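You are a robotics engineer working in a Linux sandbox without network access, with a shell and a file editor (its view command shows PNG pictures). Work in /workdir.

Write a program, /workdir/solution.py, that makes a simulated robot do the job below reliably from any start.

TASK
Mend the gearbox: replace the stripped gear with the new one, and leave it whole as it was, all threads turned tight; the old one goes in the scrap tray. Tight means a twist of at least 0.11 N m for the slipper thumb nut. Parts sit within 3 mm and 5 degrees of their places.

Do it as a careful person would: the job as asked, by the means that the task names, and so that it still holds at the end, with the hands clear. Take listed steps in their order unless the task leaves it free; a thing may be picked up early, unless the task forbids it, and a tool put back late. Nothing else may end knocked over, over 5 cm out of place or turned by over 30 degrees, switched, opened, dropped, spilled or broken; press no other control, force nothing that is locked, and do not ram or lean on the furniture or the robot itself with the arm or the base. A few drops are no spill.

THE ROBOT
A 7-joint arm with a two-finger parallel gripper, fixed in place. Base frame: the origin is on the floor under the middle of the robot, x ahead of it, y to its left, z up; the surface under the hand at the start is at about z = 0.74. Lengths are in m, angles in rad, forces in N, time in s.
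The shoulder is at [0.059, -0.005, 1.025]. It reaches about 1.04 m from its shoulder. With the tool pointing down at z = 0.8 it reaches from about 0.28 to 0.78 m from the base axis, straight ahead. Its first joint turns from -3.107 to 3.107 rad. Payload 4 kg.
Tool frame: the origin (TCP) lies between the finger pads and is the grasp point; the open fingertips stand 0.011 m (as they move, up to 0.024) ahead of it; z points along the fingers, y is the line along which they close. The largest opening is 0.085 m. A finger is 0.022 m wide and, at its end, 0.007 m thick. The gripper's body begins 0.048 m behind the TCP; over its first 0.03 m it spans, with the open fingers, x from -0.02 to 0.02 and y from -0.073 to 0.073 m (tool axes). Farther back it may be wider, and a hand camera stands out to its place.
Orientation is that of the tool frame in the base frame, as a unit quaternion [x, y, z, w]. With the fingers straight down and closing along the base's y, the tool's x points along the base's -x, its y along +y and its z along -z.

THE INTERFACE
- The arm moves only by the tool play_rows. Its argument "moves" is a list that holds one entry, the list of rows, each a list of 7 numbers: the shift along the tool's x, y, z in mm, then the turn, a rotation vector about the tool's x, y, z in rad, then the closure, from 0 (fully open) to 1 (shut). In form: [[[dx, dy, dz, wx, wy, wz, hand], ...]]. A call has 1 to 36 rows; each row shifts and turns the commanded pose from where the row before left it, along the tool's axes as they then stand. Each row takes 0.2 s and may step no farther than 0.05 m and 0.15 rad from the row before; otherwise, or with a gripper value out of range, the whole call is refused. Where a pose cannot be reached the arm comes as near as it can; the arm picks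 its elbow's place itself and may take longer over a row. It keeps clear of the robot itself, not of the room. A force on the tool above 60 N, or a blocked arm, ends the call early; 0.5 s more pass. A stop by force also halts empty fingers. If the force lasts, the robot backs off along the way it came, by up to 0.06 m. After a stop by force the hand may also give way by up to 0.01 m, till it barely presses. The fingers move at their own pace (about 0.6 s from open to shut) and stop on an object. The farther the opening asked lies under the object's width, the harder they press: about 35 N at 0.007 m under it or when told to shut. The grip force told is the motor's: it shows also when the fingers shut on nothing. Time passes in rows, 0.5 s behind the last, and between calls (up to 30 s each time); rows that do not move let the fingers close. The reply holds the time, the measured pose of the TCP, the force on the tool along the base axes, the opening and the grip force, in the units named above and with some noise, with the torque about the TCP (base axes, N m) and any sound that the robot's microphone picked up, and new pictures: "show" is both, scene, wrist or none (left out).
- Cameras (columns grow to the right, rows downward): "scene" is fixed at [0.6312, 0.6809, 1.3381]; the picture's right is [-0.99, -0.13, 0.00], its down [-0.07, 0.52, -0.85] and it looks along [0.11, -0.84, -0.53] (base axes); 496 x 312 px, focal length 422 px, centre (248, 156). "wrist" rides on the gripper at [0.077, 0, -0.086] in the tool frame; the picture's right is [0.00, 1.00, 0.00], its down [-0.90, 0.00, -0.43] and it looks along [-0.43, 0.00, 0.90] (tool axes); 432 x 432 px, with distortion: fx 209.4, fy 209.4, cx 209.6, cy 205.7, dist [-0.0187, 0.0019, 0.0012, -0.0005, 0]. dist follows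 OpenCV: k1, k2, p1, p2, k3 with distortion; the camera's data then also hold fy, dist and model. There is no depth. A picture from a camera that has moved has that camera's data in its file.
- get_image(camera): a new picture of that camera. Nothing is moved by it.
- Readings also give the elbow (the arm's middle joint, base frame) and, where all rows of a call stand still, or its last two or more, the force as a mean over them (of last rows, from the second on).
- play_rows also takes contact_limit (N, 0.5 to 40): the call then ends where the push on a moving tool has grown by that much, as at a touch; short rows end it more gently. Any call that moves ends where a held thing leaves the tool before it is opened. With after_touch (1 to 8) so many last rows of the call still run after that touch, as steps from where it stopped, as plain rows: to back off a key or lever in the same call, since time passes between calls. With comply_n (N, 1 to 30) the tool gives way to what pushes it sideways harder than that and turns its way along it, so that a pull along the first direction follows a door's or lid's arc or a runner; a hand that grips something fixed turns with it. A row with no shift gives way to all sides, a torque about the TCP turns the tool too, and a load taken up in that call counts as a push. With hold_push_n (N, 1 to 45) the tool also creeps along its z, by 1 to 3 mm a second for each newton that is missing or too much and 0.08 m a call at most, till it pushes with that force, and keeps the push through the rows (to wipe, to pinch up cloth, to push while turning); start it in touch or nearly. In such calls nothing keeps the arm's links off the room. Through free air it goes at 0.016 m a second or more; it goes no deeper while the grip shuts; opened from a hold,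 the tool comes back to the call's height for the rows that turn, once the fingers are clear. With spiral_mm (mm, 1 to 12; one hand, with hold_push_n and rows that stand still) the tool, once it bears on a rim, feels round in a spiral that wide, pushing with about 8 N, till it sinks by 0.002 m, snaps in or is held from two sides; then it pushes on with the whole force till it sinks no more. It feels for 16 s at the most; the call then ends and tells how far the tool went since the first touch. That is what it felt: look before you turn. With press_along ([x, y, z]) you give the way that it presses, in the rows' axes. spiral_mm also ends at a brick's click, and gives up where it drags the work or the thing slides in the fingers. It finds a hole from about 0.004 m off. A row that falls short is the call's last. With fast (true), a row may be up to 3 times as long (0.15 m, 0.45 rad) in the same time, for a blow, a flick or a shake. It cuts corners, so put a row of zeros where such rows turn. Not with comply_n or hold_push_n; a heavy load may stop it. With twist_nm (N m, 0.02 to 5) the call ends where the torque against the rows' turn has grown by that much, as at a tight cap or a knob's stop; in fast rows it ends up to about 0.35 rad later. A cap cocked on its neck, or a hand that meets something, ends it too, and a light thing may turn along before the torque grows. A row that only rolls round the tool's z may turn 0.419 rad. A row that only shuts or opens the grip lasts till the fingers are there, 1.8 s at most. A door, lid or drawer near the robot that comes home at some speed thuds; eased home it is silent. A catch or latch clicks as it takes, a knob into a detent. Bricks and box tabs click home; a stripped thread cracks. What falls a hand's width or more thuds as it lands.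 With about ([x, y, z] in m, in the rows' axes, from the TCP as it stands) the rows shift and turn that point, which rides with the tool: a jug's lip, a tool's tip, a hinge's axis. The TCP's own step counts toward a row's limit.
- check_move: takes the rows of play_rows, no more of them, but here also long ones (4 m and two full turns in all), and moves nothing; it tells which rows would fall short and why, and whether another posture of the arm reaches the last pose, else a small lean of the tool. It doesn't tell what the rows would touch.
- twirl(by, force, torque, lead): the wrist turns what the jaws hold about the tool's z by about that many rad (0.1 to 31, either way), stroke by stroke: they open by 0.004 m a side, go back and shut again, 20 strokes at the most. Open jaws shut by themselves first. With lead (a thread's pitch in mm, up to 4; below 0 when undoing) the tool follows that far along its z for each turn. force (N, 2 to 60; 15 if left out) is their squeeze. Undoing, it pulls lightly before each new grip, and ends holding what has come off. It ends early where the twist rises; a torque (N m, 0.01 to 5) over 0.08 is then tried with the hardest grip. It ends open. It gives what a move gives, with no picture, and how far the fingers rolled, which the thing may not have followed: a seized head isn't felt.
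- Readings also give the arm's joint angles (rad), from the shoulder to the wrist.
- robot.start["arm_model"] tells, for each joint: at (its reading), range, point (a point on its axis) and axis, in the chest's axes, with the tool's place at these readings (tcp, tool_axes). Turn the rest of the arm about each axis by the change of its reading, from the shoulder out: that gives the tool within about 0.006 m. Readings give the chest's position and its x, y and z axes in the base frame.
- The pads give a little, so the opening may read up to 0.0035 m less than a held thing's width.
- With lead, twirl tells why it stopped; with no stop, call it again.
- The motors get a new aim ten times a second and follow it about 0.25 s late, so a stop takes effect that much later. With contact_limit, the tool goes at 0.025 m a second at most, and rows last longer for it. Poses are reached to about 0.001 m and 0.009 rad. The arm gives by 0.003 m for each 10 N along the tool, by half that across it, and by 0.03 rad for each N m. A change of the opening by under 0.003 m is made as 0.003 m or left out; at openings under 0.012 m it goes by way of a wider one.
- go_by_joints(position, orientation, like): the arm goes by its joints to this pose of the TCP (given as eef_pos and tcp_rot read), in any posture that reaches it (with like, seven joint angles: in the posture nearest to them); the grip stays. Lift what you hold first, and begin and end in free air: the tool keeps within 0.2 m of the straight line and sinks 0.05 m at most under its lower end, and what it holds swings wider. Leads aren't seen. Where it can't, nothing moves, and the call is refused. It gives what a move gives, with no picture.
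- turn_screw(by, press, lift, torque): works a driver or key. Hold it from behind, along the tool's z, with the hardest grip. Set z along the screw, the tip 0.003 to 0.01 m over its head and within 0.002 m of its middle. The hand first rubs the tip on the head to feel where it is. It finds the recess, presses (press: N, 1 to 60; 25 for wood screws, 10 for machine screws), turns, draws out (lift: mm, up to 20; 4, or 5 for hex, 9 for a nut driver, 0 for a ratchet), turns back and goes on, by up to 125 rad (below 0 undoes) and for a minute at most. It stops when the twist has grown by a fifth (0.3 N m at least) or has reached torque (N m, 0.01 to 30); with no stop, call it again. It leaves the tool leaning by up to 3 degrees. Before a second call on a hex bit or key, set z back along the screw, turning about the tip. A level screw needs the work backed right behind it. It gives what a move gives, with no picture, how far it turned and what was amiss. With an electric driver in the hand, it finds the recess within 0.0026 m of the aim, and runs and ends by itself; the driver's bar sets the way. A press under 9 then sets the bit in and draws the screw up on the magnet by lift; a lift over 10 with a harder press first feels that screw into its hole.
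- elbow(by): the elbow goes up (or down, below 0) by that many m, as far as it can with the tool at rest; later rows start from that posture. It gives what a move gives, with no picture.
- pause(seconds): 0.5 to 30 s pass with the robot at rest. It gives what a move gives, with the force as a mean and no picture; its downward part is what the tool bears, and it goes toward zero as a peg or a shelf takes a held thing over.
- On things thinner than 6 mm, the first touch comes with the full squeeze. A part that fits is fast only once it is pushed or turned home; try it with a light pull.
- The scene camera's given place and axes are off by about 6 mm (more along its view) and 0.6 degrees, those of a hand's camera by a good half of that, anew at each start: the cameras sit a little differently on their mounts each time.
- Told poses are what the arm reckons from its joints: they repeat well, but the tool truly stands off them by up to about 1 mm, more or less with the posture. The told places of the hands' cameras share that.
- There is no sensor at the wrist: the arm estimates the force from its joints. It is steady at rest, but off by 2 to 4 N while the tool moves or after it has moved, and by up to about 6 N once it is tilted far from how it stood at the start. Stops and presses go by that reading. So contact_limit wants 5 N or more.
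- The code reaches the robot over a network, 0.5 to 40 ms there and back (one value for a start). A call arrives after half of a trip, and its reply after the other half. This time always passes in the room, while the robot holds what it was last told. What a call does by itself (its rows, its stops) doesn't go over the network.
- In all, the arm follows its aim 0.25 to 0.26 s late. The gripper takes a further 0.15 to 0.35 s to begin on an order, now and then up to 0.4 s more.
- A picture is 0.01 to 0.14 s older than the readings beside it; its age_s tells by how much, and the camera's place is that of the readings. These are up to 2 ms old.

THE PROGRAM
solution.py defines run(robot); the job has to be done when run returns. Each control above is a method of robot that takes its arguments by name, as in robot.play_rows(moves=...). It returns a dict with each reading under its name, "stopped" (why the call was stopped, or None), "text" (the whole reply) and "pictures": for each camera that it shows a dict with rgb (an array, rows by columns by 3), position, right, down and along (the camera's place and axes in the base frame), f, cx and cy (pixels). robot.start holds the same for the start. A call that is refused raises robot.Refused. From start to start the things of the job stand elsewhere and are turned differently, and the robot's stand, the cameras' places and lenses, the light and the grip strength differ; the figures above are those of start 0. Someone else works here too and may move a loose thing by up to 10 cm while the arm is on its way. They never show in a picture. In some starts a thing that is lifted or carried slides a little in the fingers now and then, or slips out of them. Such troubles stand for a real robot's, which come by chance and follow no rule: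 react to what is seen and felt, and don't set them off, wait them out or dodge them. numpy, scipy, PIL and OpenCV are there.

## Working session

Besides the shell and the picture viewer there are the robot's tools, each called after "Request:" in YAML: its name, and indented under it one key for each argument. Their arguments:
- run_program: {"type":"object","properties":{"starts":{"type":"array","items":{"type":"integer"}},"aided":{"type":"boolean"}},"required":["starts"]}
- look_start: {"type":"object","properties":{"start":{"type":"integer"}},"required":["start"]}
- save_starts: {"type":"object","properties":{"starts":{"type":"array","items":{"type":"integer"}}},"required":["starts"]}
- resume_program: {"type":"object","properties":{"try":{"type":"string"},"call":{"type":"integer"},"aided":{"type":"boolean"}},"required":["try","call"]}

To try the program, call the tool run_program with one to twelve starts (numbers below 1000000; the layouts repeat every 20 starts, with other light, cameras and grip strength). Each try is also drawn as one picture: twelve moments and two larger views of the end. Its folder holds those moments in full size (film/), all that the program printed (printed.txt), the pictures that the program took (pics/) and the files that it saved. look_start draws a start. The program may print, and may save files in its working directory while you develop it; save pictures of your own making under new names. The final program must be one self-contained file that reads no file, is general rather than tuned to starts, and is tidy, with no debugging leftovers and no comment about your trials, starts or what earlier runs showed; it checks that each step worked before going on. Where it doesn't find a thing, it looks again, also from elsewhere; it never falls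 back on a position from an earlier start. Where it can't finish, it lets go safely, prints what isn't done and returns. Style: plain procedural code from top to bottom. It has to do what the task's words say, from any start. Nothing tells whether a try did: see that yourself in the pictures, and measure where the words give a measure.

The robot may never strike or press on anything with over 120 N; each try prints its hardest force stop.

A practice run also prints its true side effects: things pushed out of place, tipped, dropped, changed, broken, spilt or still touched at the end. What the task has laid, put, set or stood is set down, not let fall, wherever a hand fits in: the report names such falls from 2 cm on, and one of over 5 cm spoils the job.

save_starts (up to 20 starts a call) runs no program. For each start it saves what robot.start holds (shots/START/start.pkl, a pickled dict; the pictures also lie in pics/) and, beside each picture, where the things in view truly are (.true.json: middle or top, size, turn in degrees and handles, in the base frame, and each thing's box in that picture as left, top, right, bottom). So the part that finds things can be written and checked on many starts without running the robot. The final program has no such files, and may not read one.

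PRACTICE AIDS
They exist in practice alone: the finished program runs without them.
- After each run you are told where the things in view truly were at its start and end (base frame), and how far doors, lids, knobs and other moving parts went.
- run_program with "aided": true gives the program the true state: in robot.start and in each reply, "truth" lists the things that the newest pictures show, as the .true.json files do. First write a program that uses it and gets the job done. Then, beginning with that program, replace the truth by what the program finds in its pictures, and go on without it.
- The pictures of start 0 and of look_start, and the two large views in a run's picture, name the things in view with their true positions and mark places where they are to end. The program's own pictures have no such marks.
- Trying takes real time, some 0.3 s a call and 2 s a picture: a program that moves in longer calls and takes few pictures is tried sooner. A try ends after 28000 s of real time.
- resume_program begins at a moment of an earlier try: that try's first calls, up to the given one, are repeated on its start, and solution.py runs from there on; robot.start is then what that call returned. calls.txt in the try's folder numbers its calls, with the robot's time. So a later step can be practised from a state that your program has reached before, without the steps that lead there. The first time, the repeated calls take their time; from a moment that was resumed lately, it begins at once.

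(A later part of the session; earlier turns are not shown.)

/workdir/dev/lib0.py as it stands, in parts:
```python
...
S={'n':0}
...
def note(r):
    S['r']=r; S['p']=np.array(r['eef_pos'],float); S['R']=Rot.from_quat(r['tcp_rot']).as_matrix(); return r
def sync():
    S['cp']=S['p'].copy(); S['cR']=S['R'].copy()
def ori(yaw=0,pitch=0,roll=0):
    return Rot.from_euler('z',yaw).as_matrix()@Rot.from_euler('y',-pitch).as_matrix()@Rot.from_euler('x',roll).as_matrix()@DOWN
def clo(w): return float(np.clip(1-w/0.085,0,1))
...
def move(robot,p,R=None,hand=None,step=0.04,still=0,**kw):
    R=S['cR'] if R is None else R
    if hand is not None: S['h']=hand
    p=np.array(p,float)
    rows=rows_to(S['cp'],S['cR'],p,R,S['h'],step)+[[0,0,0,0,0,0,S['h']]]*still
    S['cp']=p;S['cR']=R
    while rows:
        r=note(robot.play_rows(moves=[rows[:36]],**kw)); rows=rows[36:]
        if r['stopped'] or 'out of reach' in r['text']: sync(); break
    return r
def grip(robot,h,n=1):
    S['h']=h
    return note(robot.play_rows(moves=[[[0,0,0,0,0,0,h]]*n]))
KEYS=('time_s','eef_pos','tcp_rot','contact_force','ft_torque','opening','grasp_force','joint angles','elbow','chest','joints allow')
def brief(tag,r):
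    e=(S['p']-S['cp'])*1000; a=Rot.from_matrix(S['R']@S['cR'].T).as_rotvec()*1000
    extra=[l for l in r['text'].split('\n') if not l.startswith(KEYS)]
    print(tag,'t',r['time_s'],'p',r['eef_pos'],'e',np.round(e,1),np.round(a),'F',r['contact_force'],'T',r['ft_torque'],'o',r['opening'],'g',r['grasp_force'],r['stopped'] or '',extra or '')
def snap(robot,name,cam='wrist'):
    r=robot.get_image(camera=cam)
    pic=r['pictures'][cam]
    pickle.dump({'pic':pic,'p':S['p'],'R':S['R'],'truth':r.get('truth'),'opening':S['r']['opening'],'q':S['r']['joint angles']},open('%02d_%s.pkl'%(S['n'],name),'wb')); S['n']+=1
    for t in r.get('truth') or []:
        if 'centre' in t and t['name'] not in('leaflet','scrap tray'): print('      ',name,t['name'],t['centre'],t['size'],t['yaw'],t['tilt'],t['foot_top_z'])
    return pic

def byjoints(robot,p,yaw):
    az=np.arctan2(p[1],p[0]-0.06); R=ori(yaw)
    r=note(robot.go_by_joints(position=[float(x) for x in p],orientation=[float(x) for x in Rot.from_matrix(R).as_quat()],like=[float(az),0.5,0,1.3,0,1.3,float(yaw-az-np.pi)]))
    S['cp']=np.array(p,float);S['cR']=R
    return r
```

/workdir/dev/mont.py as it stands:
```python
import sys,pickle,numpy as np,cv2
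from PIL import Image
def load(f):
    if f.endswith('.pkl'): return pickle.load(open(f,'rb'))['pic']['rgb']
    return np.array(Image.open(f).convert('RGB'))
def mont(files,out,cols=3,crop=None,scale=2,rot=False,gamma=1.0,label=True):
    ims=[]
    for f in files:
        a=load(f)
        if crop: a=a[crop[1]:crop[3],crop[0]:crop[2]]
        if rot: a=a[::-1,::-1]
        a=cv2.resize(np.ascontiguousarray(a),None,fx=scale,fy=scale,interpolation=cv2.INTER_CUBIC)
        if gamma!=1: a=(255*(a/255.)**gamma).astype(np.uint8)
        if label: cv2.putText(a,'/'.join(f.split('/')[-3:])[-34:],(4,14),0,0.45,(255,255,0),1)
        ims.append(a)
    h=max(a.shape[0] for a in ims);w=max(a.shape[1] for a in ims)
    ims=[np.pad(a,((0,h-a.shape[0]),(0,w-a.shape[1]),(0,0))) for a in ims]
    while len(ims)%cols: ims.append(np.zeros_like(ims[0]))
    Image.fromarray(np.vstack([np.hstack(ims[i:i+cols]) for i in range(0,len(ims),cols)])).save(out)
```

```bash
cd /workdir; d=$(ls -d runs/* | tail -1); grep -v "^       .* new gear" $d/printed.txt | cut -c1-330
```

```text
j t 12.4 p [0.4997, 0.0001, 1.1005] e [-0.3  0.1  0.5] [-3.  0. -3.] F [2.4, 0.8, -0.9] T [-0.27, 0.37, 0.09] o 0.0851 g 0.1  
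time_s: 12.4
eef_pos: [0.4997, 0.0001, 1.1005]
tcp_rot: [-0.706, 0.708, -0.001, -0.001]
contact_force: [2.4, 0.8, -0.9]
ft_torque: [-0.27, 0.37, 0.09]
opening: 0.0851
grasp_force: 0.1
joint angles: [-0.009, 0.304, -0.01, 1.319, 0.005, 1.518, -1.574]
elbow: [0.1861, -0.0069, 1.4261]
chest position: [0.0001, -0.0001, 1.0246]
chest axes: [[1.0, 0.0, 0.0], [0.0, 1.0, 0.0], [0.0, 0.0, 1.0]]
       over slipper plate [0.64, -0.1, 0.823] [0.032, 0.032, 0.011] -90.0 0 [0.818, 0.829]
       over slipper thumb nut [0.64, -0.1, 0.847] [0.02, 0.02, 0.01] -90.0 0 [0.842, 0.852]
       over gear cover [0.64, -0.108, 0.828] [0.069, 0.054, 0.054] -90.0 0 [0.801, 0.856]
       over stripped gear [0.64, -0.1, 0.815] [0.043, 0.043, 0.006] -90.0 0 [0.811, 0.818]
a t 14.0 p [0.6405, -0.1005, 0.9999] e [ 0.5 -0.5 -0.1] [0. 3. 0.] F [1.0, 1.0, 1.1] T [-0.21, 0.15, 0.02] o 0.0851 g 0.1  
a2 t 15.1 p [0.6401, -0.1, 0.8994] e [ 0.1  0.  -0.6] [-1.  1.  0.] F [0.9, 0.1, -1.2] T [0.01, 0.13, 0.04] o 0.0851 g 0.1  
pause t 16.6 p [0.6399, -0.1, 0.8997] e [-0.1  0.  -0.3] [-3.  0.  0.] F [1.1, 0.2, -1.2] T [0.01, 0.16, 0.04] o 0.0851 g 0.0  ['mean force: [1.05, 0.14, -1.23]']
pause t 18.2 p [0.6399, -0.1, 0.8997] e [-0.1  0.  -0.3] [-3.  0.  0.] F [1.0, 0.1, -1.3] T [0.02, 0.16, 0.04] o 0.0851 g 0.0  ['mean force: [1.06, 0.16, -1.22]']
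d[0.0003, 0, 0] t 18.9 p [0.6399, -0.1, 0.8996] e [-0.4  0.  -0.4] [-3.  0.  0.] F [1.0, 0.2, -1.2] T [0.02, 0.15, 0.06] o 0.0851 g 0.1  
d[0.0003, 0, 0] t 19.6 p [0.6399, -0.1, 0.8997] e [-0.7  0.  -0.3] [-3.  0.  0.] F [1.0, 0.2, -1.4] T [0.02, 0.15, 0.03] o 0.0851 g 0.0  
d[0.0003, 0, 0] t 20.4 p [0.6406, -0.0998, 0.8994] e [-0.3  0.2 -0.6] [-1.  1.  0.] F [1.4, 0.3, -1.3] T [-0.01, 0.22, 0.06] o 0.0851 g 0.0  
d[-0.0003, 0, 0] t 21.1 p [0.6408, -0.1001, 0.9002] e [ 0.2 -0.1  0.2] [-3.  0.  0.] F [1.3, 0.4, -1.2] T [-0.04, 0.19, 0.08] o 0.0851 g 0.0  
d[-0.0003, 0, 0] t 21.8 p [0.6408, -0.1001, 0.9002] e [ 0.5 -0.1  0.2] [-3.  0.  0.] F [1.3, 0.6, -1.1] T [-0.06, 0.22, 0.08] o 0.0851 g 0.1  
d[0, 0.0005, 0] t 22.6 p [0.6399, -0.0994, 0.9] e [-0.4  0.1  0. ] [-3.  0.  0.] F [2.1, 0.3, -0.9] T [-0.02, 0.34, 0.12] o 0.0851 g 0.0  
d[0, -0.0005, 0] t 23.3 p [0.6399, -0.0994, 0.9] e [-0.4  0.6  0. ] [-3.  0.  0.] F [2.0, 0.4, -1.0] T [-0.02, 0.31, 0.13] o 0.0851 g 0.1  
d[0, 0, 0.0005] t 24.0 p [0.6398, -0.0994, 0.8999] e [-0.5  0.6 -0.6] [-3.  0.  0.] F [2.0, 0.3, -0.9] T [-0.01, 0.32, 0.1] o 0.0851 g 0.0  
d[0, 0, -0.0005] t 24.8 p [0.6398, -0.0994, 0.9] e [-0.5  0.6  0. ] [-3.  0.  0.] F [2.1, 0.3, -1.0] T [-0.01, 0.32, 0.09] o 0.0851 g 0.1  
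yaw t 27.7 p [0.6403, -0.0995, 0.8851] e [0.3 0.5 0.1] [-4. -1. -1.] F [-0.1, 1.1, 0.5] T [-0.31, 0.0, 0.15] o 0.0851 g 0.0  ['mean force: [-0.03, 0.85, 0.46]']
[0.01, 0.806, 0.368, 1.197, -0.281, 1.183, -2.484]
       cal slipper plate [0.64, -0.1, 0.823] [0.032, 0.032, 0.011] -90.0 0 [0.818, 0.829]
       cal slipper spring [0.64, -0.1, 0.835] [0.013, 0.012, 0.013] -90.0 0 [0.829, 0.842]
       cal slipper thumb nut [0.64, -0.1, 0.847] [0.02, 0.02, 0.01] -90.0 0 [0.842, 0.852]
       cal gear cover [0.64, -0.108, 0.828] [0.069, 0.054, 0.054] -90.0 0 [0.801, 0.856]
       cal stripped gear [0.64, -0.1, 0.815] [0.043, 0.043, 0.006] -90.0 0 [0.811, 0.818]
yaw t 30.6 p [0.6404, -0.0999, 0.8851] e [0.4 0.1 0.1] [-3.  0.  0.] F [1.3, 0.6, -0.9] T [-0.1, 0.15, 0.08] o 0.0851 g 0.1  ['mean force: [1.1, 0.54, -0.93]']
[-0.148, 0.794, 0.047, 1.187, -0.033, 1.161, -1.377]
       cal slipper plate [0.64, -0.1, 0.823] [0.032, 0.032, 0.011] -90.0 0 [0.818, 0.829]
       cal slipper spring [0.64, -0.1, 0.835] [0.013, 0.012, 0.013] -90.0 0 [0.829, 0.842]
       cal slipper thumb nut [0.64, -0.1, 0.847] [0.02, 0.02, 0.01] -90.0 0 [0.842, 0.852]
       cal gear cover [0.64, -0.108, 0.828] [0.069, 0.054, 0.054] -90.0 0 [0.801, 0.856]
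       cal stripped gear [0.64, -0.1, 0.815] [0.043, 0.043, 0.006] -90.0 0 [0.811, 0.818]
yaw t 34.2 p [0.6401, -0.1004, 0.8847] e [ 0.1 -0.4 -0.3] [-2.  4.  2.] F [0.9, 1.3, 0.1] T [-0.35, 0.16, 0.04] o 0.0851 g 0.0  ['mean force: [0.93, 1.23, 0.1]']
[-0.335, 0.827, -0.339, 1.173, 0.271, 1.187, -0.002]
       cal slipper plate [0.64, -0.1, 0.823] [0.032, 0.032, 0.011] -90.0 0 [0.818, 0.829]
       cal slipper spring [0.64, -0.1, 0.835] [0.013, 0.012, 0.013] -90.0 0 [0.829, 0.842]
       cal slipper thumb nut [0.64, -0.1, 0.847] [0.02, 0.02, 0.01] -90.0 0 [0.842, 0.852]
       cal gear cover [0.64, -0.108, 0.828] [0.069, 0.054, 0.054] -90.0 0 [0.801, 0.856]
       cal stripped gear [0.64, -0.1, 0.815] [0.043, 0.043, 0.006] -90.0 0 [0.811, 0.818]
yaw t 37.2 p [0.6401, -0.1003, 0.8847] e [ 0.1 -0.3 -0.3] [-4.  2. -4.] F [0.5, -0.2, 0.2] T [-0.07, 0.22, 0.14] o 0.0851 g 0.1  ['mean force: [0.37, -0.09, 0.33]']
[-0.452, 0.88, -0.609, 1.169, 0.489, 1.234, 1.115]
       cal slipper plate [0.64, -0.1, 0.823] [0.032, 0.032, 0.011] -90.0 0 [0.818, 0.829]
       cal slipper spring [0.64, -0.1, 0.835] [0.013, 0.012, 0.013] -90.0 0 [0.829, 0.842]
       cal slipper thumb nut [0.64, -0.1, 0.847] [0.02, 0.02, 0.01] -90.0 0 [0.842, 0.852]
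       cal gear cover [0.64, -0.108, 0.828] [0.069, 0.054, 0.054] -90.0 0 [0.801, 0.856]
       cal stripped gear [0.64, -0.1, 0.815] [0.043, 0.043, 0.006] -90.0 0 [0.811, 0.818]
yaw t 40.2 p [0.6403, -0.0996, 0.8851] e [0.3 0.4 0.1] [-0. -2.  2.] F [-0.3, 0.1, -0.4] T [-0.08, -0.02, -0.02] o 0.0851 g 0.0  ['mean force: [-0.21, -0.03, -0.21]']
[-0.328, 0.822, -0.323, 1.178, 0.255, 1.178, 0.007]
       cal slipper plate [0.64, -0.1, 0.823] [0.032, 0.032, 0.011] -90.0 0 [0.818, 0.829]
       cal slipper spring [0.64, -0.1, 0.835] [0.013, 0.012, 0.013] -90.0 0 [0.829, 0.842]
       cal slipper thumb nut [0.64, -0.1, 0.847] [0.02, 0.02, 0.01] -90.0 0 [0.842, 0.852]
       cal gear cover [0.64, -0.108, 0.828] [0.069, 0.054, 0.054] -90.0 0 [0.801, 0.856]
       cal stripped gear [0.64, -0.1, 0.815] [0.043, 0.043, 0.006] -90.0 0 [0.811, 0.818]
yaw t 43.8 p [0.6401, -0.0999, 0.8852] e [0.1 0.1 0.2] [-1. -4.  1.] F [1.1, 0.0, -1.5] T [0.04, 0.13, 0.11] o 0.0851 g 0.0  ['mean force: [0.91, 0.04, -1.51]']
[-0.147, 0.791, 0.054, 1.194, -0.042, 1.155, -1.368]
       cal slipper plate [0.64, -0.1, 0.823] [0.032, 0.032, 0.011] -90.0 0 [0.818, 0.829]
       cal slipper spring [0.64, -0.1, 0.835] [0.013, 0.012, 0.013] -90.0 0 [0.829, 0.842]
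       cal slipper thumb nut [0.64, -0.1, 0.847] [0.02, 0.02, 0.01] -90.0 0 [0.842, 0.852]
       cal gear cover [0.64, -0.108, 0.828] [0.069, 0.054, 0.054] -90.0 0 [0.801, 0.856]
       cal stripped gear [0.64, -0.1, 0.815] [0.043, 0.043, 0.006] -90.0 0 [0.811, 0.818]
w0.07 t 44.9 p [0.6402, -0.0999, 0.8851] e [0.2 0.1 0.1] [-1. -4.  3.] F [1.0, 0.0, -1.7] T [0.04, 0.11, 0.11] o 0.0699 g 0.0  ['mean force: [0.96, 0.06, -1.71]']
w0.05 t 46.1 p [0.6402, -0.0999, 0.8851] e [0.2 0.1 0.1] [-1. -4.  3.] F [0.9, -0.1, -1.6] T [0.05, 0.1, 0.12] o 0.0499 g 0.1  ['mean force: [0.94, 0.07, -1.68]']
w0.04 t 47.2 p [0.6402, -0.0999, 0.8851] e [0.2 0.1 0.1] [-1. -4.  3.] F [1.0, 0.2, -1.8] T [0.02, 0.11, 0.1] o 0.04 g 0.1  ['mean force: [0.96, 0.1, -1.66]']
dn t 48.7 p [0.6399, -0.1, 0.8595] e [-0.1  0.  -0.5] [-1. -4.  3.] F [1.4, 1.2, 0.2] T [-0.21, 0.27, 0.06] o 0.04 g 0.0  
grip t 49.9 p [0.6399, -0.1001, 0.8605] e [-0.1 -0.1  0.5] [-1. -4.  3.] F [1.2, 1.3, -0.8] T [-0.22, 0.21, 0.03] o 0.0269 g 38.1  ['mean force: [1.35, 1.28, -0.42]']
pause t 51.4 p [0.6399, -0.1001, 0.8605] e [-0.1 -0.1  0.5] [-1. -4.  3.] F [1.4, 1.5, -0.7] T [-0.24, 0.22, 0.03] o 0.0269 g 38.8  ['mean force: [1.33, 1.41, -0.65]']
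       covergrip slipper plate [0.64, -0.1, 0.823] [0.032, 0.032, 0.011] -90.0 0 [0.818, 0.829]
       covergrip slipper spring [0.64, -0.1, 0.835] [0.013, 0.012, 0.013] -90.0 0 [0.829, 0.842]
       covergrip slipper thumb nut [0.64, -0.1, 0.847] [0.02, 0.02, 0.01] -90.0 0 [0.842, 0.852]
       covergrip gear cover [0.64, -0.108, 0.828] [0.069, 0.054, 0.054] -90.0 0 [0.801, 0.856]
       covergrip stripped gear [0.64, -0.1, 0.815] [0.043, 0.043, 0.006] -90.0 0 [0.811, 0.818]
up t 52.6 p [0.6399, -0.1001, 0.8605] e [-0.1 -0.1 -0.5] [-1. -4.  3.] F [1.4, 1.4, -0.6] T [-0.25, 0.23, 0.04] o 0.0269 g 39.1  ['mean force: [1.33, 1.43, -0.6]']
up t 53.7 p [0.6399, -0.1001, 0.8605] e [-0.1 -0.1 -1.5] [-1. -4.  3.] F [1.5, 1.5, -3.4] T [-0.25, 0.18, 0.02] o 0.0269 g 38.8  ['mean force: [1.83, 1.37, -3.02]']
up t 54.8 p [0.6399, -0.1001, 0.8605] e [-0.1 -0.1 -2.5] [-1. -4.  3.] F [1.8, 1.4, -6.2] T [-0.26, 0.2, 0.02] o 0.0269 g 39.0  ['mean force: [1.98, 1.35, -5.87]']
up t 56.0 p [0.6403, -0.0996, 0.8647] e [0.3 0.4 0.7] [-1. -4.  3.] F [1.1, 1.9, -0.9] T [-0.41, 0.26, 0.08] o 0.0269 g 39.3  ['mean force: [1.14, 1.87, -0.94]', 'heard: pop']
up t 57.1 p [0.64, -0.0997, 0.8657] e [0.  0.3 0.7] [-1. -4.  3.] F [1.0, 1.6, -0.9] T [-0.32, 0.26, 0.08] o 0.0269 g 38.5  ['mean force: [1.0, 1.62, -0.91]']
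up t 58.2 p [0.6402, -0.0998, 0.8666] e [0.2 0.2 0.6] [-1. -4.  3.] F [1.2, 1.8, -1.3] T [-0.34, 0.3, 0.05] o 0.0269 g 39.0  ['mean force: [1.06, 1.78, -1.19]']
up t 59.4 p [0.6402, -0.1, 0.8675] e [0.2 0.  0.5] [-1. -4.  3.] F [1.2, 1.6, -1.4] T [-0.35, 0.3, 0.03] o 0.0269 g 38.9  ['mean force: [1.18, 1.84, -1.41]']
up t 60.5 p [0.6403, -0.0997, 0.8688] e [0.3 0.3 0.8] [-1. -4.  3.] F [1.1, 2.1, -1.3] T [-0.35, 0.27, 0.01] o 0.0269 g 38.6  ['mean force: [1.18, 2.11, -1.37]']
up t 62.4 p [0.6401, -0.0999, 0.9305] e [0.1 0.1 0.5] [-1. -4.  3.] F [0.9, 1.0, -0.3] T [-0.22, 0.16, 0.06] o 0.0269 g 38.3  
       coverup slipper plate [0.64, -0.1, 0.823] [0.032, 0.032, 0.011] -90.0 0 [0.818, 0.829]
       coverup slipper thumb nut [0.64, -0.1, 0.847] [0.02, 0.02, 0.01] -90.0 0 [0.842, 0.852]
       coverup gear cover [0.64, -0.108, 0.898] [0.069, 0.054, 0.054] -90.0 0 [0.871, 0.925]
       coverup stripped gear [0.64, -0.1, 0.815] [0.043, 0.043, 0.006] -90.0 0 [0.811, 0.818]
       coverup slipper plate [0.64, -0.1, 0.823] [0.032, 0.032, 0.011] -90.0 0 [0.818, 0.829]
       coverup slipper thumb nut [0.64, -0.1, 0.847] [0.02, 0.02, 0.01] -90.0 0 [0.842, 0.852]
       coverup gear cover [0.64, -0.108, 0.898] [0.069, 0.054, 0.054] -90.0 0 [0.871, 0.925]
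       coverup stripped gear [0.64, -0.1, 0.815] [0.043, 0.043, 0.006] -90.0 0 [0.811, 0.818]
over t 64.0 p [0.5001, 0.0205, 0.9308] e [0.1 0.5 0.8] [-1. -4.  3.] F [0.5, 1.0, 0.1] T [-0.16, 0.12, 0.0] o 0.0269 g 38.5  
dn t 65.2 p [0.5, 0.0201, 0.8102] e [0.  0.1 0.2] [-1. -4.  3.] F [0.7, 1.2, 1.3] T [-0.18, 0.15, 0.05] o 0.0269 g 38.7  
dn t 67.6 p [0.5004, 0.0199, 0.7997] e [0. 0. 0.] [0. 0. 0.] F [1.2, 0.7, 0.9] T [-0.13, 0.24, 0.01] o 0.0269 g 38.9 stopped in row 9: the force on the tool changed by as much as was asked; the commanded pose now lies on the row's line, as far along as the tool got ["stopped in row 9: the force on the tool changed by as much as 
open t 68.7 p [0.5004, 0.0199, 0.7997] e [0. 0. 0.] [0. 0. 0.] F [1.4, 0.6, 0.6] T [-0.11, 0.2, 0.02] o 0.0449 g 0.0  ['mean force: [1.37, 0.65, 0.5]']
up t 69.7 p [0.5, 0.0195, 0.85] e [ 0.  -0.5  0. ] [ 1.  4. -6.] F [0.9, 0.5, -0.4] T [-0.12, 0.13, 0.12] o 0.0449 g 0.0  
       coverpark slipper plate [0.64, -0.1, 0.823] [0.032, 0.032, 0.011] -90.0 0 [0.818, 0.829]
       coverpark slipper thumb nut [0.64, -0.1, 0.847] [0.02, 0.02, 0.01] -90.0 0 [0.842, 0.852]
       coverpark gear cover [0.501, 0.012, 0.767] [0.069, 0.054, 0.054] -90.0 0 [0.74, 0.794]
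       coverpark stripped gear [0.64, -0.1, 0.815] [0.043, 0.043, 0.006] -90.0 0 [0.811, 0.818]
up t 70.8 p [0.5001, 0.0196, 0.9305] e [ 0.1 -0.4  0.5] [ 4.  4. -6.] F [-0.8, 0.3, -0.4] T [-0.01, 0.04, 0.1] o 0.0449 g 0.1  
over t 72.4 p [0.6401, -0.1007, 0.9294] e [ 0.1 -0.7 -0.6] [ 6.  8. -6.] F [0.1, 1.8, -0.3] T [-0.31, 0.13, -0.01] o 0.0449 g 0.0  
dn t 73.8 p [0.6395, -0.1005, 0.8847] e [-0.5 -0.5 -0.3] [ 4.  7. -6.] F [-0.7, 0.4, -0.9] T [-0.15, -0.04, 0.08] o 0.0849 g 0.0  
       nut slipper plate [0.64, -0.1, 0.823] [0.032, 0.032, 0.011] -90.0 0 [0.818, 0.829]
       nut slipper spring [0.64, -0.1, 0.835] [0.013, 0.012, 0.013] -90.0 0 [0.829, 0.842]
       nut slipper thumb nut [0.64, -0.1, 0.847] [0.02, 0.02, 0.01] -90.0 0 [0.842, 0.852]
       nut gear cover [0.501, 0.012, 0.767] [0.069, 0.054, 0.054] -90.0 0 [0.74, 0.794]
       nut stripped gear [0.64, -0.1, 0.815] [0.043, 0.043, 0.006] -90.0 0 [0.811, 0.818]
side t 78.1 p [0.5997, -0.1005, 0.8458] e [-0.3 -0.5 -1.2] [-3.  2. -4.] F [0.6, 1.7, -0.2] T [-0.05, 0.06, -0.11] o 0.0849 g 0.1  
       side slipper plate [0.64, -0.1, 0.823] [0.032, 0.032, 0.011] -90.0 0 [0.818, 0.829]
       side slipper spring [0.64, -0.1, 0.835] [0.013, 0.012, 0.013] -90.0 0 [0.829, 0.842]
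       side slipper thumb nut [0.64, -0.1, 0.847] [0.02, 0.02, 0.01] -90.0 0 [0.842, 0.852]
       side gear cover [0.501, 0.012, 0.767] [0.069, 0.054, 0.054] -90.0 0 [0.74, 0.794]
       side stripped gear [0.64, -0.1, 0.815] [0.043, 0.043, 0.006] -90.0 0 [0.811, 0.818]
dn t 81.6 p [0.64, -0.1011, 0.8985] e [ 0.  -1.1 -1.5] [-1.  1. -7.] F [-0.2, 0.1, 0.4] T [-0.05, 0.09, 0.04] o 0.0849 g 0.0  
dn t 83.7 p [0.6401, -0.1004, 0.8843] e [ 0.1 -0.4 -0.7] [ 3.  3. -6.] F [1.1, 0.4, -1.5] T [-0.16, 0.16, 0.12] o 0.034 g 0.1  
dn t 85.0 p [0.64, -0.1, 0.8664] e [ 0.   0.  -1.1] [ 3.  3. -6.] F [2.1, 0.9, 0.3] T [-0.08, 0.28, 0.1] o 0.034 g 0.1  
       nutopen slipper plate [0.64, -0.1, 0.823] [0.032, 0.032, 0.011] -90.0 0 [0.818, 0.829]
       nutopen slipper spring [0.64, -0.1, 0.835] [0.013, 0.012, 0.013] -90.0 0 [0.829, 0.842]
       nutopen slipper thumb nut [0.64, -0.1, 0.847] [0.02, 0.02, 0.01] -90.0 0 [0.842, 0.852]
       nutopen gear cover [0.501, 0.012, 0.767] [0.069, 0.054, 0.054] -90.0 0 [0.74, 0.794]
       nutopen stripped gear [0.64, -0.1, 0.815] [0.043, 0.043, 0.006] -90.0 0 [0.811, 0.818]
twirl t 145.5 p [0.6397, -0.1003, 0.8681] e [-0.3 -0.3  0.6] [ 9.000e+00 -2.000e+00  2.568e+03] F [-0.4, 0.9, -1.1] T [-0.21, 0.08, 0.04] o 0.0299 g 0.1  ['mean force: [-0.42, 0.88, -1.02]', 'fingers rolled: -12.008', 'strokes: 5']
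       tw slipper plate [0.64, -0.1, 0.823] [0.032, 0.032, 0.011] -90.0 0 [0.818, 0.829]
       tw slipper spring [0.64, -0.1, 0.835] [0.013, 0.012, 0.013] -90.0 0 [0.829, 0.842]
       tw slipper thumb nut [0.64, -0.1, 0.848] [0.02, 0.02, 0.01] -123.0 0 [0.843, 0.853]
       tw gear cover [0.501, 0.012, 0.767] [0.069, 0.054, 0.054] -90.0 0 [0.74, 0.794]
       tw stripped gear [0.64, -0.1, 0.815] [0.043, 0.043, 0.006] -90.0 0 [0.811, 0.818]
twirl t 216.8 p [0.64, -0.1001, 0.8702] e [ 0.  -0.1  2.7] [  18.    5. 2000.] F [-0.3, 0.3, -0.6] T [-0.16, -0.02, 0.09] o 0.0299 g 0.2  ['mean force: [-0.36, 0.26, -0.91]', 'fingers rolled: -12.008', 'strokes: 6']
       tw slipper plate [0.64, -0.1, 0.823] [0.032, 0.032, 0.011] -90.0 0 [0.818, 0.829]
       tw slipper spring [0.64, -0.1, 0.835] [0.013, 0.012, 0.013] -90.0 0 [0.829, 0.842]
       tw slipper thumb nut [0.64, -0.1, 0.85] [0.02, 0.02, 0.01] -157.0 0 [0.845, 0.855]
       tw gear cover [0.501, 0.012, 0.767] [0.069, 0.054, 0.054] -90.0 0 [0.74, 0.794]
       tw stripped gear [0.64, -0.1, 0.815] [0.043, 0.043, 0.006] -90.0 0 [0.811, 0.818]
twirl t 276.1 p [0.6406, -0.0999, 0.8713] e [0.6 0.1 3.8] [  -19.     3. -1719.] F [0.0, -1.0, 0.0] T [0.11, 0.07, 0.05] o 0.0308 g 0.1  ['mean force: [-0.08, -0.84, 0.02]', 'fingers rolled: -12.008', 'strokes: 5']
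       tw slipper plate [0.64, -0.1, 0.823] [0.032, 0.032, 0.011] -90.0 0 [0.818, 0.829]
       tw slipper spring [0.64, -0.1, 0.835] [0.013, 0.012, 0.013] -90.0 0 [0.829, 0.842]
       tw slipper thumb nut [0.64, -0.1, 0.851] [0.02, 0.02, 0.01] 164.0 0 [0.846, 0.856]
       tw gear cover [0.501, 0.012, 0.767] [0.069, 0.054, 0.054] -90.0 0 [0.74, 0.794]
       tw stripped gear [0.64, -0.1, 0.815] [0.043, 0.043, 0.006] -90.0 0 [0.811, 0.818]
```

```bash
cd /workdir; ls runs/004_start1/*.pkl | xargs -n1 basename | tr '\n' ' '; python3 -c "
import sys; sys.path.insert(0,'dev')
from mont import *
d='runs/004_start1/'
mont([d+f+'.pkl' for f in ('02_cal','07_covergrip','08_coverup','10_coverpark','11_nut','12_side','13_nutopen','16_tw')],'pics/m2.png',4,crop=(130,150,290,320),scale=3,rot=True,gamma=0.8)
"; tail -8 runs/004_start1/calls.txt
```

```text
00_over.pkl 01_cal.pkl 02_cal.pkl 03_cal.pkl 04_cal.pkl 05_cal.pkl 06_cal.pkl 07_covergrip.pkl 08_coverup.pkl 09_coverup.pkl 10_coverpark.pkl 11_nut.pkl 12_side.pkl 13_nutopen.pkl 14_tw.pkl 15_tw.pkl 16_tw.pkl 60 85.0 s play_rows
61 85.1 s get_image
62 145.5 s twirl
63 145.5 s get_image
64 216.8 s twirl
65 216.8 s get_image
66 276.1 s twirl
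67 276.2 s get_image
```

View /workdir/pics/m2.png

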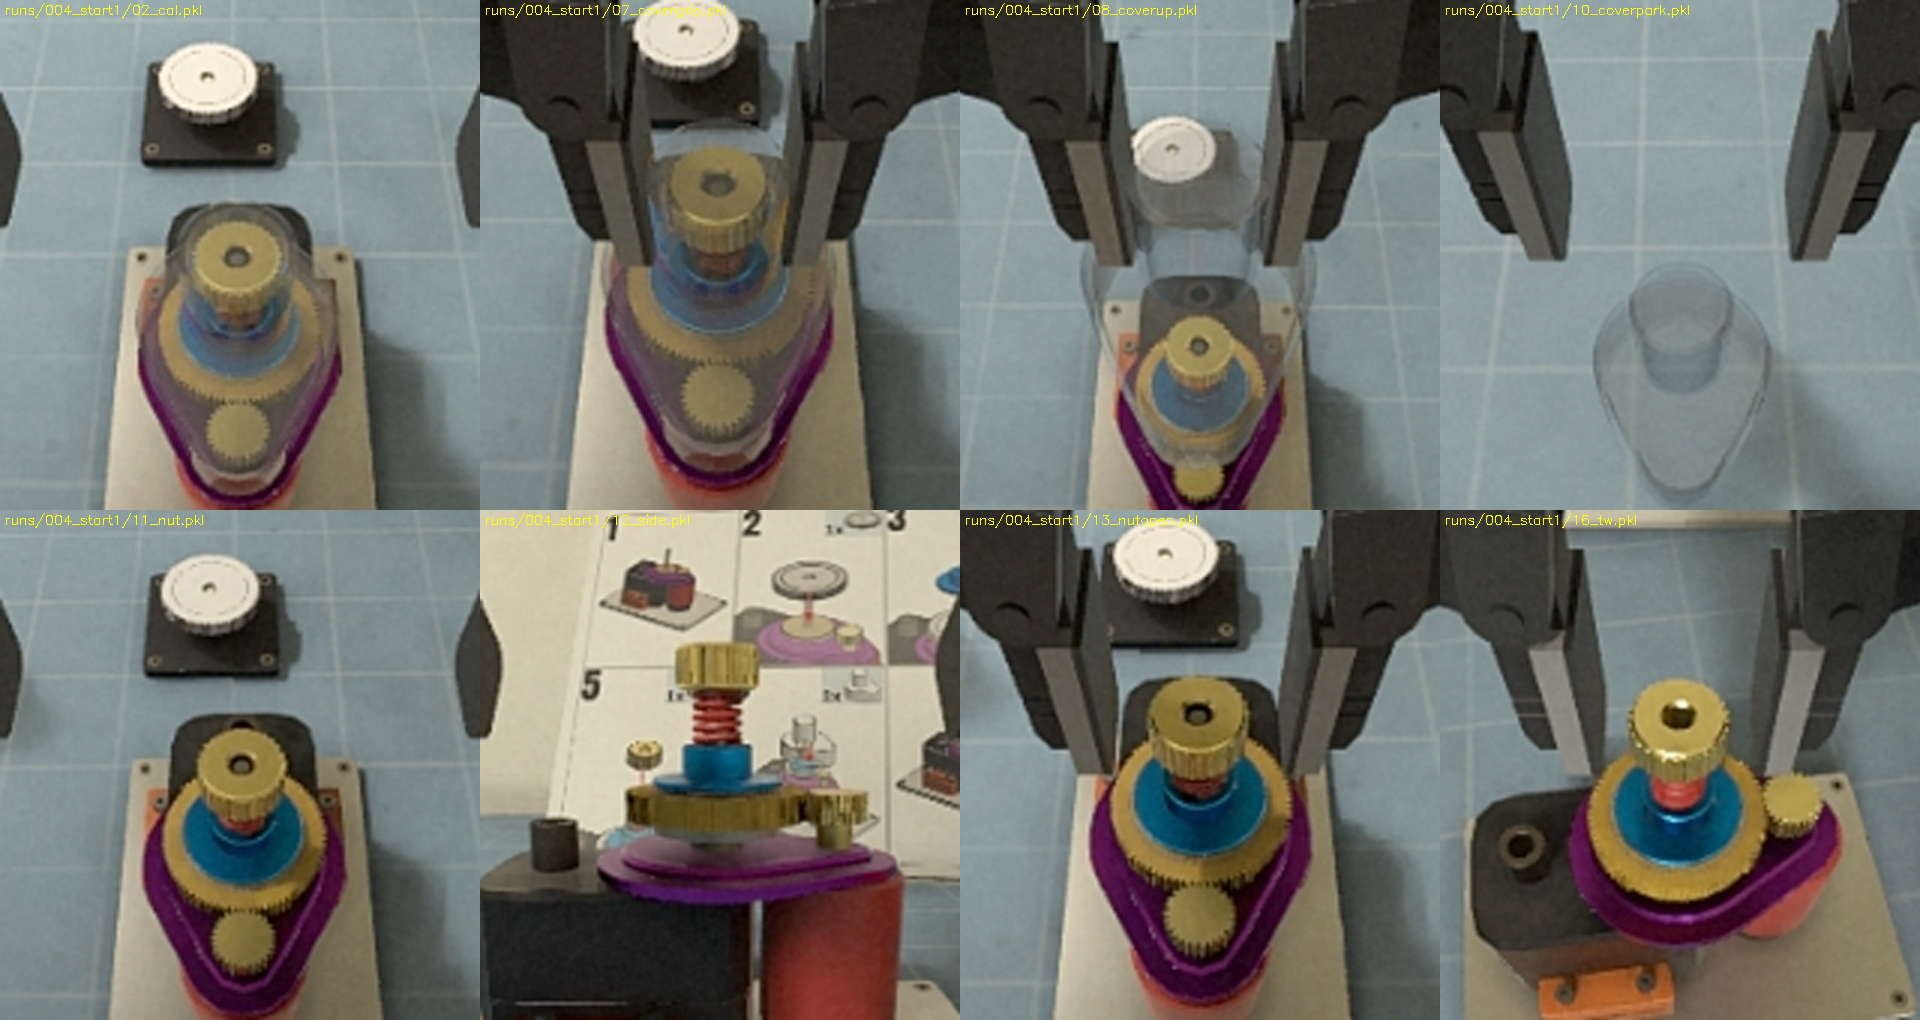

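```bash
cd /workdir; python3 - <<'EOF'
s=open('dev/lib0.py').read()
s=s.replace("""    S['cp']=p;S['cR']=R
    while rows:""","""    p0=S['cp'];S['cp']=p;S['cR']=R
    while rows:""")
s=s.replace("if r['stopped'] or 'out of reach' in r['text']: sync(); break","""if r['stopped'] and 'lies on the row' in r['stopped']:
            u=(p-p0)/np.linalg.norm(p-p0); S['cp']=p0+u*((S['p']-p0)@u); break
        if r['stopped'] or 'out of reach' in r['text']: sync(); break""")
s=s.replace("    extra=[l for l in r['text'].split('\\n') if not l.startswith(KEYS)]","    extra=[l[:260] for l in r['text'].split('\\n') if not l.startswith(KEYS+('mean force',))]")
s=s.replace("r['stopped'] or '',extra or ''","extra or ''")
s=s.replace("""    for t in r.get('truth') or []:
        if 'centre' in t and t['name'] not in('leaflet','scrap tray'): print('      ',name,t['name'],t['centre'],t['size'],t['yaw'],t['tilt'],t['foot_top_z'])""","""    for t in r.get('truth') or []:
        if 'centre' in t and t['name'] not in('leaflet','scrap tray'):
            v=(t['centre'],t['size'],t['yaw'],t['tilt'],t['foot_top_z'])
            if S.get(t['name'])!=v: print('      ',name,t['name'],*v)
            S[t['name']]=v""")
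open('dev/lib0.py','w').write(s)
EOF
cat > dev/e3.py <<'EOF'
def run(robot):
    note(robot.pause(seconds=0.5)); sync(); S['h']=clo(0.03)
    g=np.array([0.64,-0.1,0])
    Z=lambda z,o=g: o+[0,0,z]
    R=ori(np.pi/2)
    for i in range(4):
        r=note(robot.twirl(by=-12,lead=-0.8,force=30)); brief('twirl',r); snap(robot,'tw')
        if r['grasp_force']>3: break
    sync(); S['h']=1
    brief('up',move(robot,S['cp']+[0,0,0.03],step=0.005)); snap(robot,'nutup')
    brief('j',byjoints(robot,Z(0.93),np.pi/2)); snap(robot,'nutup')
    def park(pk,z,w,name):
        brief('over',move(robot,Z(0.92,pk),R))
        brief('dn',move(robot,Z(z+0.012,pk),R)); snap(robot,name+'_held')
        brief('dn',move(robot,Z(z-0.008,pk),R,step=0.002,contact_limit=5))
        brief('open',grip(robot,clo(w)))
        brief('up',move(robot,Z(0.80,pk),R)); snap(robot,name+'_park')
        brief('up',move(robot,Z(0.92,pk),R))
    park(g+[-0.14,0.04,0],0.765,0.035,'nut')
    brief('over',move(robot,Z(0.92),R))
    brief('side',move(robot,g+[-0.04,0,0.847],ori(0.0,0.9),hand=0)); snap(robot,'side')
    brief('dn',move(robot,Z(0.89),R,hand=clo(0.028))); snap(robot,'spring')
    brief('dn',move(robot,Z(0.856),R,step=0.005,contact_limit=8)); snap(robot,'spring')
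    brief('grip',grip(robot,clo(0.009))); snap(robot,'springheld')
    brief('up',move(robot,Z(0.90),R,step=0.005)); snap(robot,'springup')
    park(g+[-0.14,-0.03,0],0.767,0.028,'spring')
    brief('over',move(robot,Z(0.92),R))
    brief('side',move(robot,g+[-0.04,0,0.847],ori(0.0,0.9),hand=0)); snap(robot,'side')
    brief('dn',move(robot,Z(0.89),R,hand=clo(0.03))); snap(robot,'plate')
    brief('dn',move(robot,Z(0.8465),R,step=0.005,contact_limit=8)); snap(robot,'plate')
    brief('grip',grip(robot,1.0)); snap(robot,'plateheld')
    brief('up',move(robot,Z(0.90),R,step=0.005)); snap(robot,'plateup')
    park(g+[-0.14,-0.10,0],0.769,0.03,'plate')
    brief('over',move(robot,Z(0.92),R))
    brief('dn',move(robot,Z(0.89),R,hand=clo(0.058))); snap(robot,'gear')
    brief('dn',move(robot,Z(0.8325),R,step=0.005,contact_limit=8)); snap(robot,'gear')
    brief('grip',grip(robot,1.0)); snap(robot,'gearheld')
    brief('up',move(robot,Z(0.90),R,step=0.005)); snap(robot,'gearup')
    park(g+[-0.01,-0.185,0],0.767,0.055,'gear')
    brief('over',move(robot,Z(0.92),R))
    brief('side',move(robot,g+[-0.04,0,0.847],ori(0.0,0.9),hand=0)); snap(robot,'side')
    brief('dn',move(robot,Z(0.89),R)); snap(robot,'bare')
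    n=g+[-0.015,0.155,0]
    brief('over',move(robot,Z(0.90,n),R))
    brief('dn',move(robot,Z(0.81,n),R,hand=clo(0.058))); snap(robot,'new')
    brief('dn',move(robot,Z(0.779,n),R,step=0.005,contact_limit=8)); snap(robot,'new')
    brief('grip',grip(robot,1.0)); snap(robot,'newheld')
    brief('up',move(robot,Z(0.81,n),R,step=0.005)); snap(robot,'newup')
    brief('up',move(robot,Z(0.90,n),R))
    brief('over',move(robot,Z(0.90),R))
    brief('dn',move(robot,Z(0.88),R)); snap(robot,'newover')
EOF
cat dev/lib0.py dev/e3.py > solution.py
```

```text
(no output)
```

Request:
resume_program:
  try: "004_start1"
  call: 66
  aided: true

```text
start 1: the program ran to its end; ended at 405 s after 88 calls; force stops 0; side effects: gb spur is still touched; picture: runs/005_start1/film.png
truly, at the start (base frame, m): new gear middle [0.625, 0.055, 0.761], turned -90.0 degrees; slipper plate middle [0.64, -0.1, 0.823], turned -90.0 degrees; slipper thumb nut middle [0.64, -0.1, 0.847], turned -90.0 degrees; gear cover middle [0.64, -0.108, 0.828], turned -90.0 degrees; stripped gear middle [0.64, -0.1, 0.815], turned -90.0 degrees; scrap tray top [0.63, -0.285, 0.744], turned -90.0 degrees
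truly, at the end (base frame, m): new gear middle [0.641, -0.1, 0.863], turned -90.0 degrees; slipper plate middle [0.501, -0.199, 0.745], turned -90.0 degrees; slipper spring middle [0.501, -0.13, 0.746], turned -90.0 degrees; slipper thumb nut middle [0.5, -0.06, 0.745], turned 79.0 degrees; gear cover middle [0.501, 0.012, 0.767], turned -90.0 degrees; stripped gear middle [0.63, -0.285, 0.747], turned -90.0 degrees; scrap tray top [0.63, -0.285, 0.744], turned -90.0 degrees; scrap tray middle [0.63, -0.285, 0.754], turned -90.0 degrees; leaflet middle [0.929, -0.209, 0.873], turned -98.0 degrees
r_held bearing carton [0.98, -0.54, 0.765] [0.15, 0.12, 0.05] -95.0 0 [0.74, 0.79]
dn t 380.7 p [0.6306, -0.285, 0.7662] e [0.6 0.  0. ] [-1.  1.  0.] F [-1.2, 1.9, 1.0] T [-0.37, -0.1, 0.07] o 0.0432 g 38.5 ["stopped in row 10: the force on the tool changed by as much as was asked; the commanded pose now lies on the row's line, as far along as the tool got"]
open t 381.8 p [0.6306, -0.285, 0.7662] e [0.6 0.  0. ] [-1.  1.  0.] F [-1.2, 1.9, 0.7] T [-0.37, -0.09, 0.09] o 0.0552 g 0.0 
up t 382.5 p [0.6294, -0.2846, 0.7997] e [-0.6  0.4 -0.3] [-1.  1.  0.] F [0.7, 1.4, -0.5] T [-0.21, 0.18, 0.03] o 0.0547 g 0.1 
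       gear_park stripped gear [0.63, -0.285, 0.747] [0.043, 0.043, 0.006] -90.0 0 [0.744, 0.75]
up t 384.6 p [0.6305, -0.2849, 0.9186] e [ 0.5  0.1 -1.4] [-1.  1.  0.] F [-0.5, 0.6, 0.8] T [-0.11, 0.11, 0.04] o 0.0547 g 0.0 
over t 386.8 p [0.6401, -0.1001, 0.9193] e [ 0.1 -0.1 -0.7] [-1.  1.  0.] F [-0.7, 1.3, -0.7] T [-0.35, -0.04, -0.09] o 0.0547 g 0.1 
side t 390.2 p [0.5998, -0.1006, 0.8477] e [-0.2 -0.6  0.7] [ 0. -0.  0.] F [0.9, 1.3, 0.8] T [-0.14, 0.25, 0.03] o 0.0851 g 0.2 
dn t 393.6 p [0.6402, -0.1001, 0.8899] e [ 0.2 -0.1 -0.1] [1. 4. 3.] F [-0.7, 1.4, -1.3] T [-0.25, 0.0, 0.08] o 0.0849 g 0.0 
over t 394.9 p [0.6251, 0.0552, 0.9001] e [0.1 0.2 0.1] [ 0.  0. -3.] F [0.9, 0.2, 0.3] T [-0.2, 0.2, 0.0] o 0.0851 g 0.0 
dn t 396.1 p [0.626, 0.0555, 0.8101] e [1.  0.5 0.1] [0. 3. 3.] F [-1.4, 0.8, 1.0] T [-0.16, -0.07, 0.11] o 0.058 g 0.1 
dn t 398.0 p [0.6252, 0.0548, 0.7794] e [ 0.2 -0.2  0.4] [0. 3. 0.] F [0.2, 1.8, 1.8] T [-0.33, 0.19, 0.1] o 0.058 g 0.0 
grip t 399.7 p [0.6252, 0.0548, 0.7796] e [ 0.2 -0.2  0.6] [0. 3. 0.] F [0.2, 1.7, 2.0] T [-0.3, 0.2, 0.12] o 0.0432 g 38.6 
       newheld new gear [0.625, 0.055, 0.761] [0.043, 0.043, 0.006] -90.0 1 [0.758, 0.765]
up t 401.7 p [0.6253, 0.055, 0.8105] e [0.3 0.  0.5] [0. 3. 0.] F [0.7, 0.5, -1.2] T [-0.29, 0.22, 0.07] o 0.0432 g 38.6 
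       newup new gear [0.625, 0.055, 0.792] [0.043, 0.043, 0.006] -90.0 1 [0.789, 0.796]
up t 402.8 p [0.6253, 0.0553, 0.9006] e [0.3 0.3 0.6] [0. 3. 3.] F [0.8, 0.7, -0.5] T [-0.16, 0.06, -0.08] o 0.0432 g 38.4 
over t 404.2 p [0.6405, -0.0996, 0.8996] e [ 0.5  0.4 -0.4] [1. 1. 3.] F [-0.8, 0.5, -0.6] T [-0.2, 0.06, 0.11] o 0.0432 g 39.0 
dn t 404.9 p [0.6409, -0.1001, 0.8814] e [ 0.9 -0.1  1.4] [-0. -3.  0.] F [0.5, -0.2, 1.0] T [-0.06, 0.17, 0.1] o 0.0432 g 39.2 
       newover new gear [0.641, -0.1, 0.863] [0.043, 0.043, 0.006] -90.0 1 [0.859, 0.867]
```

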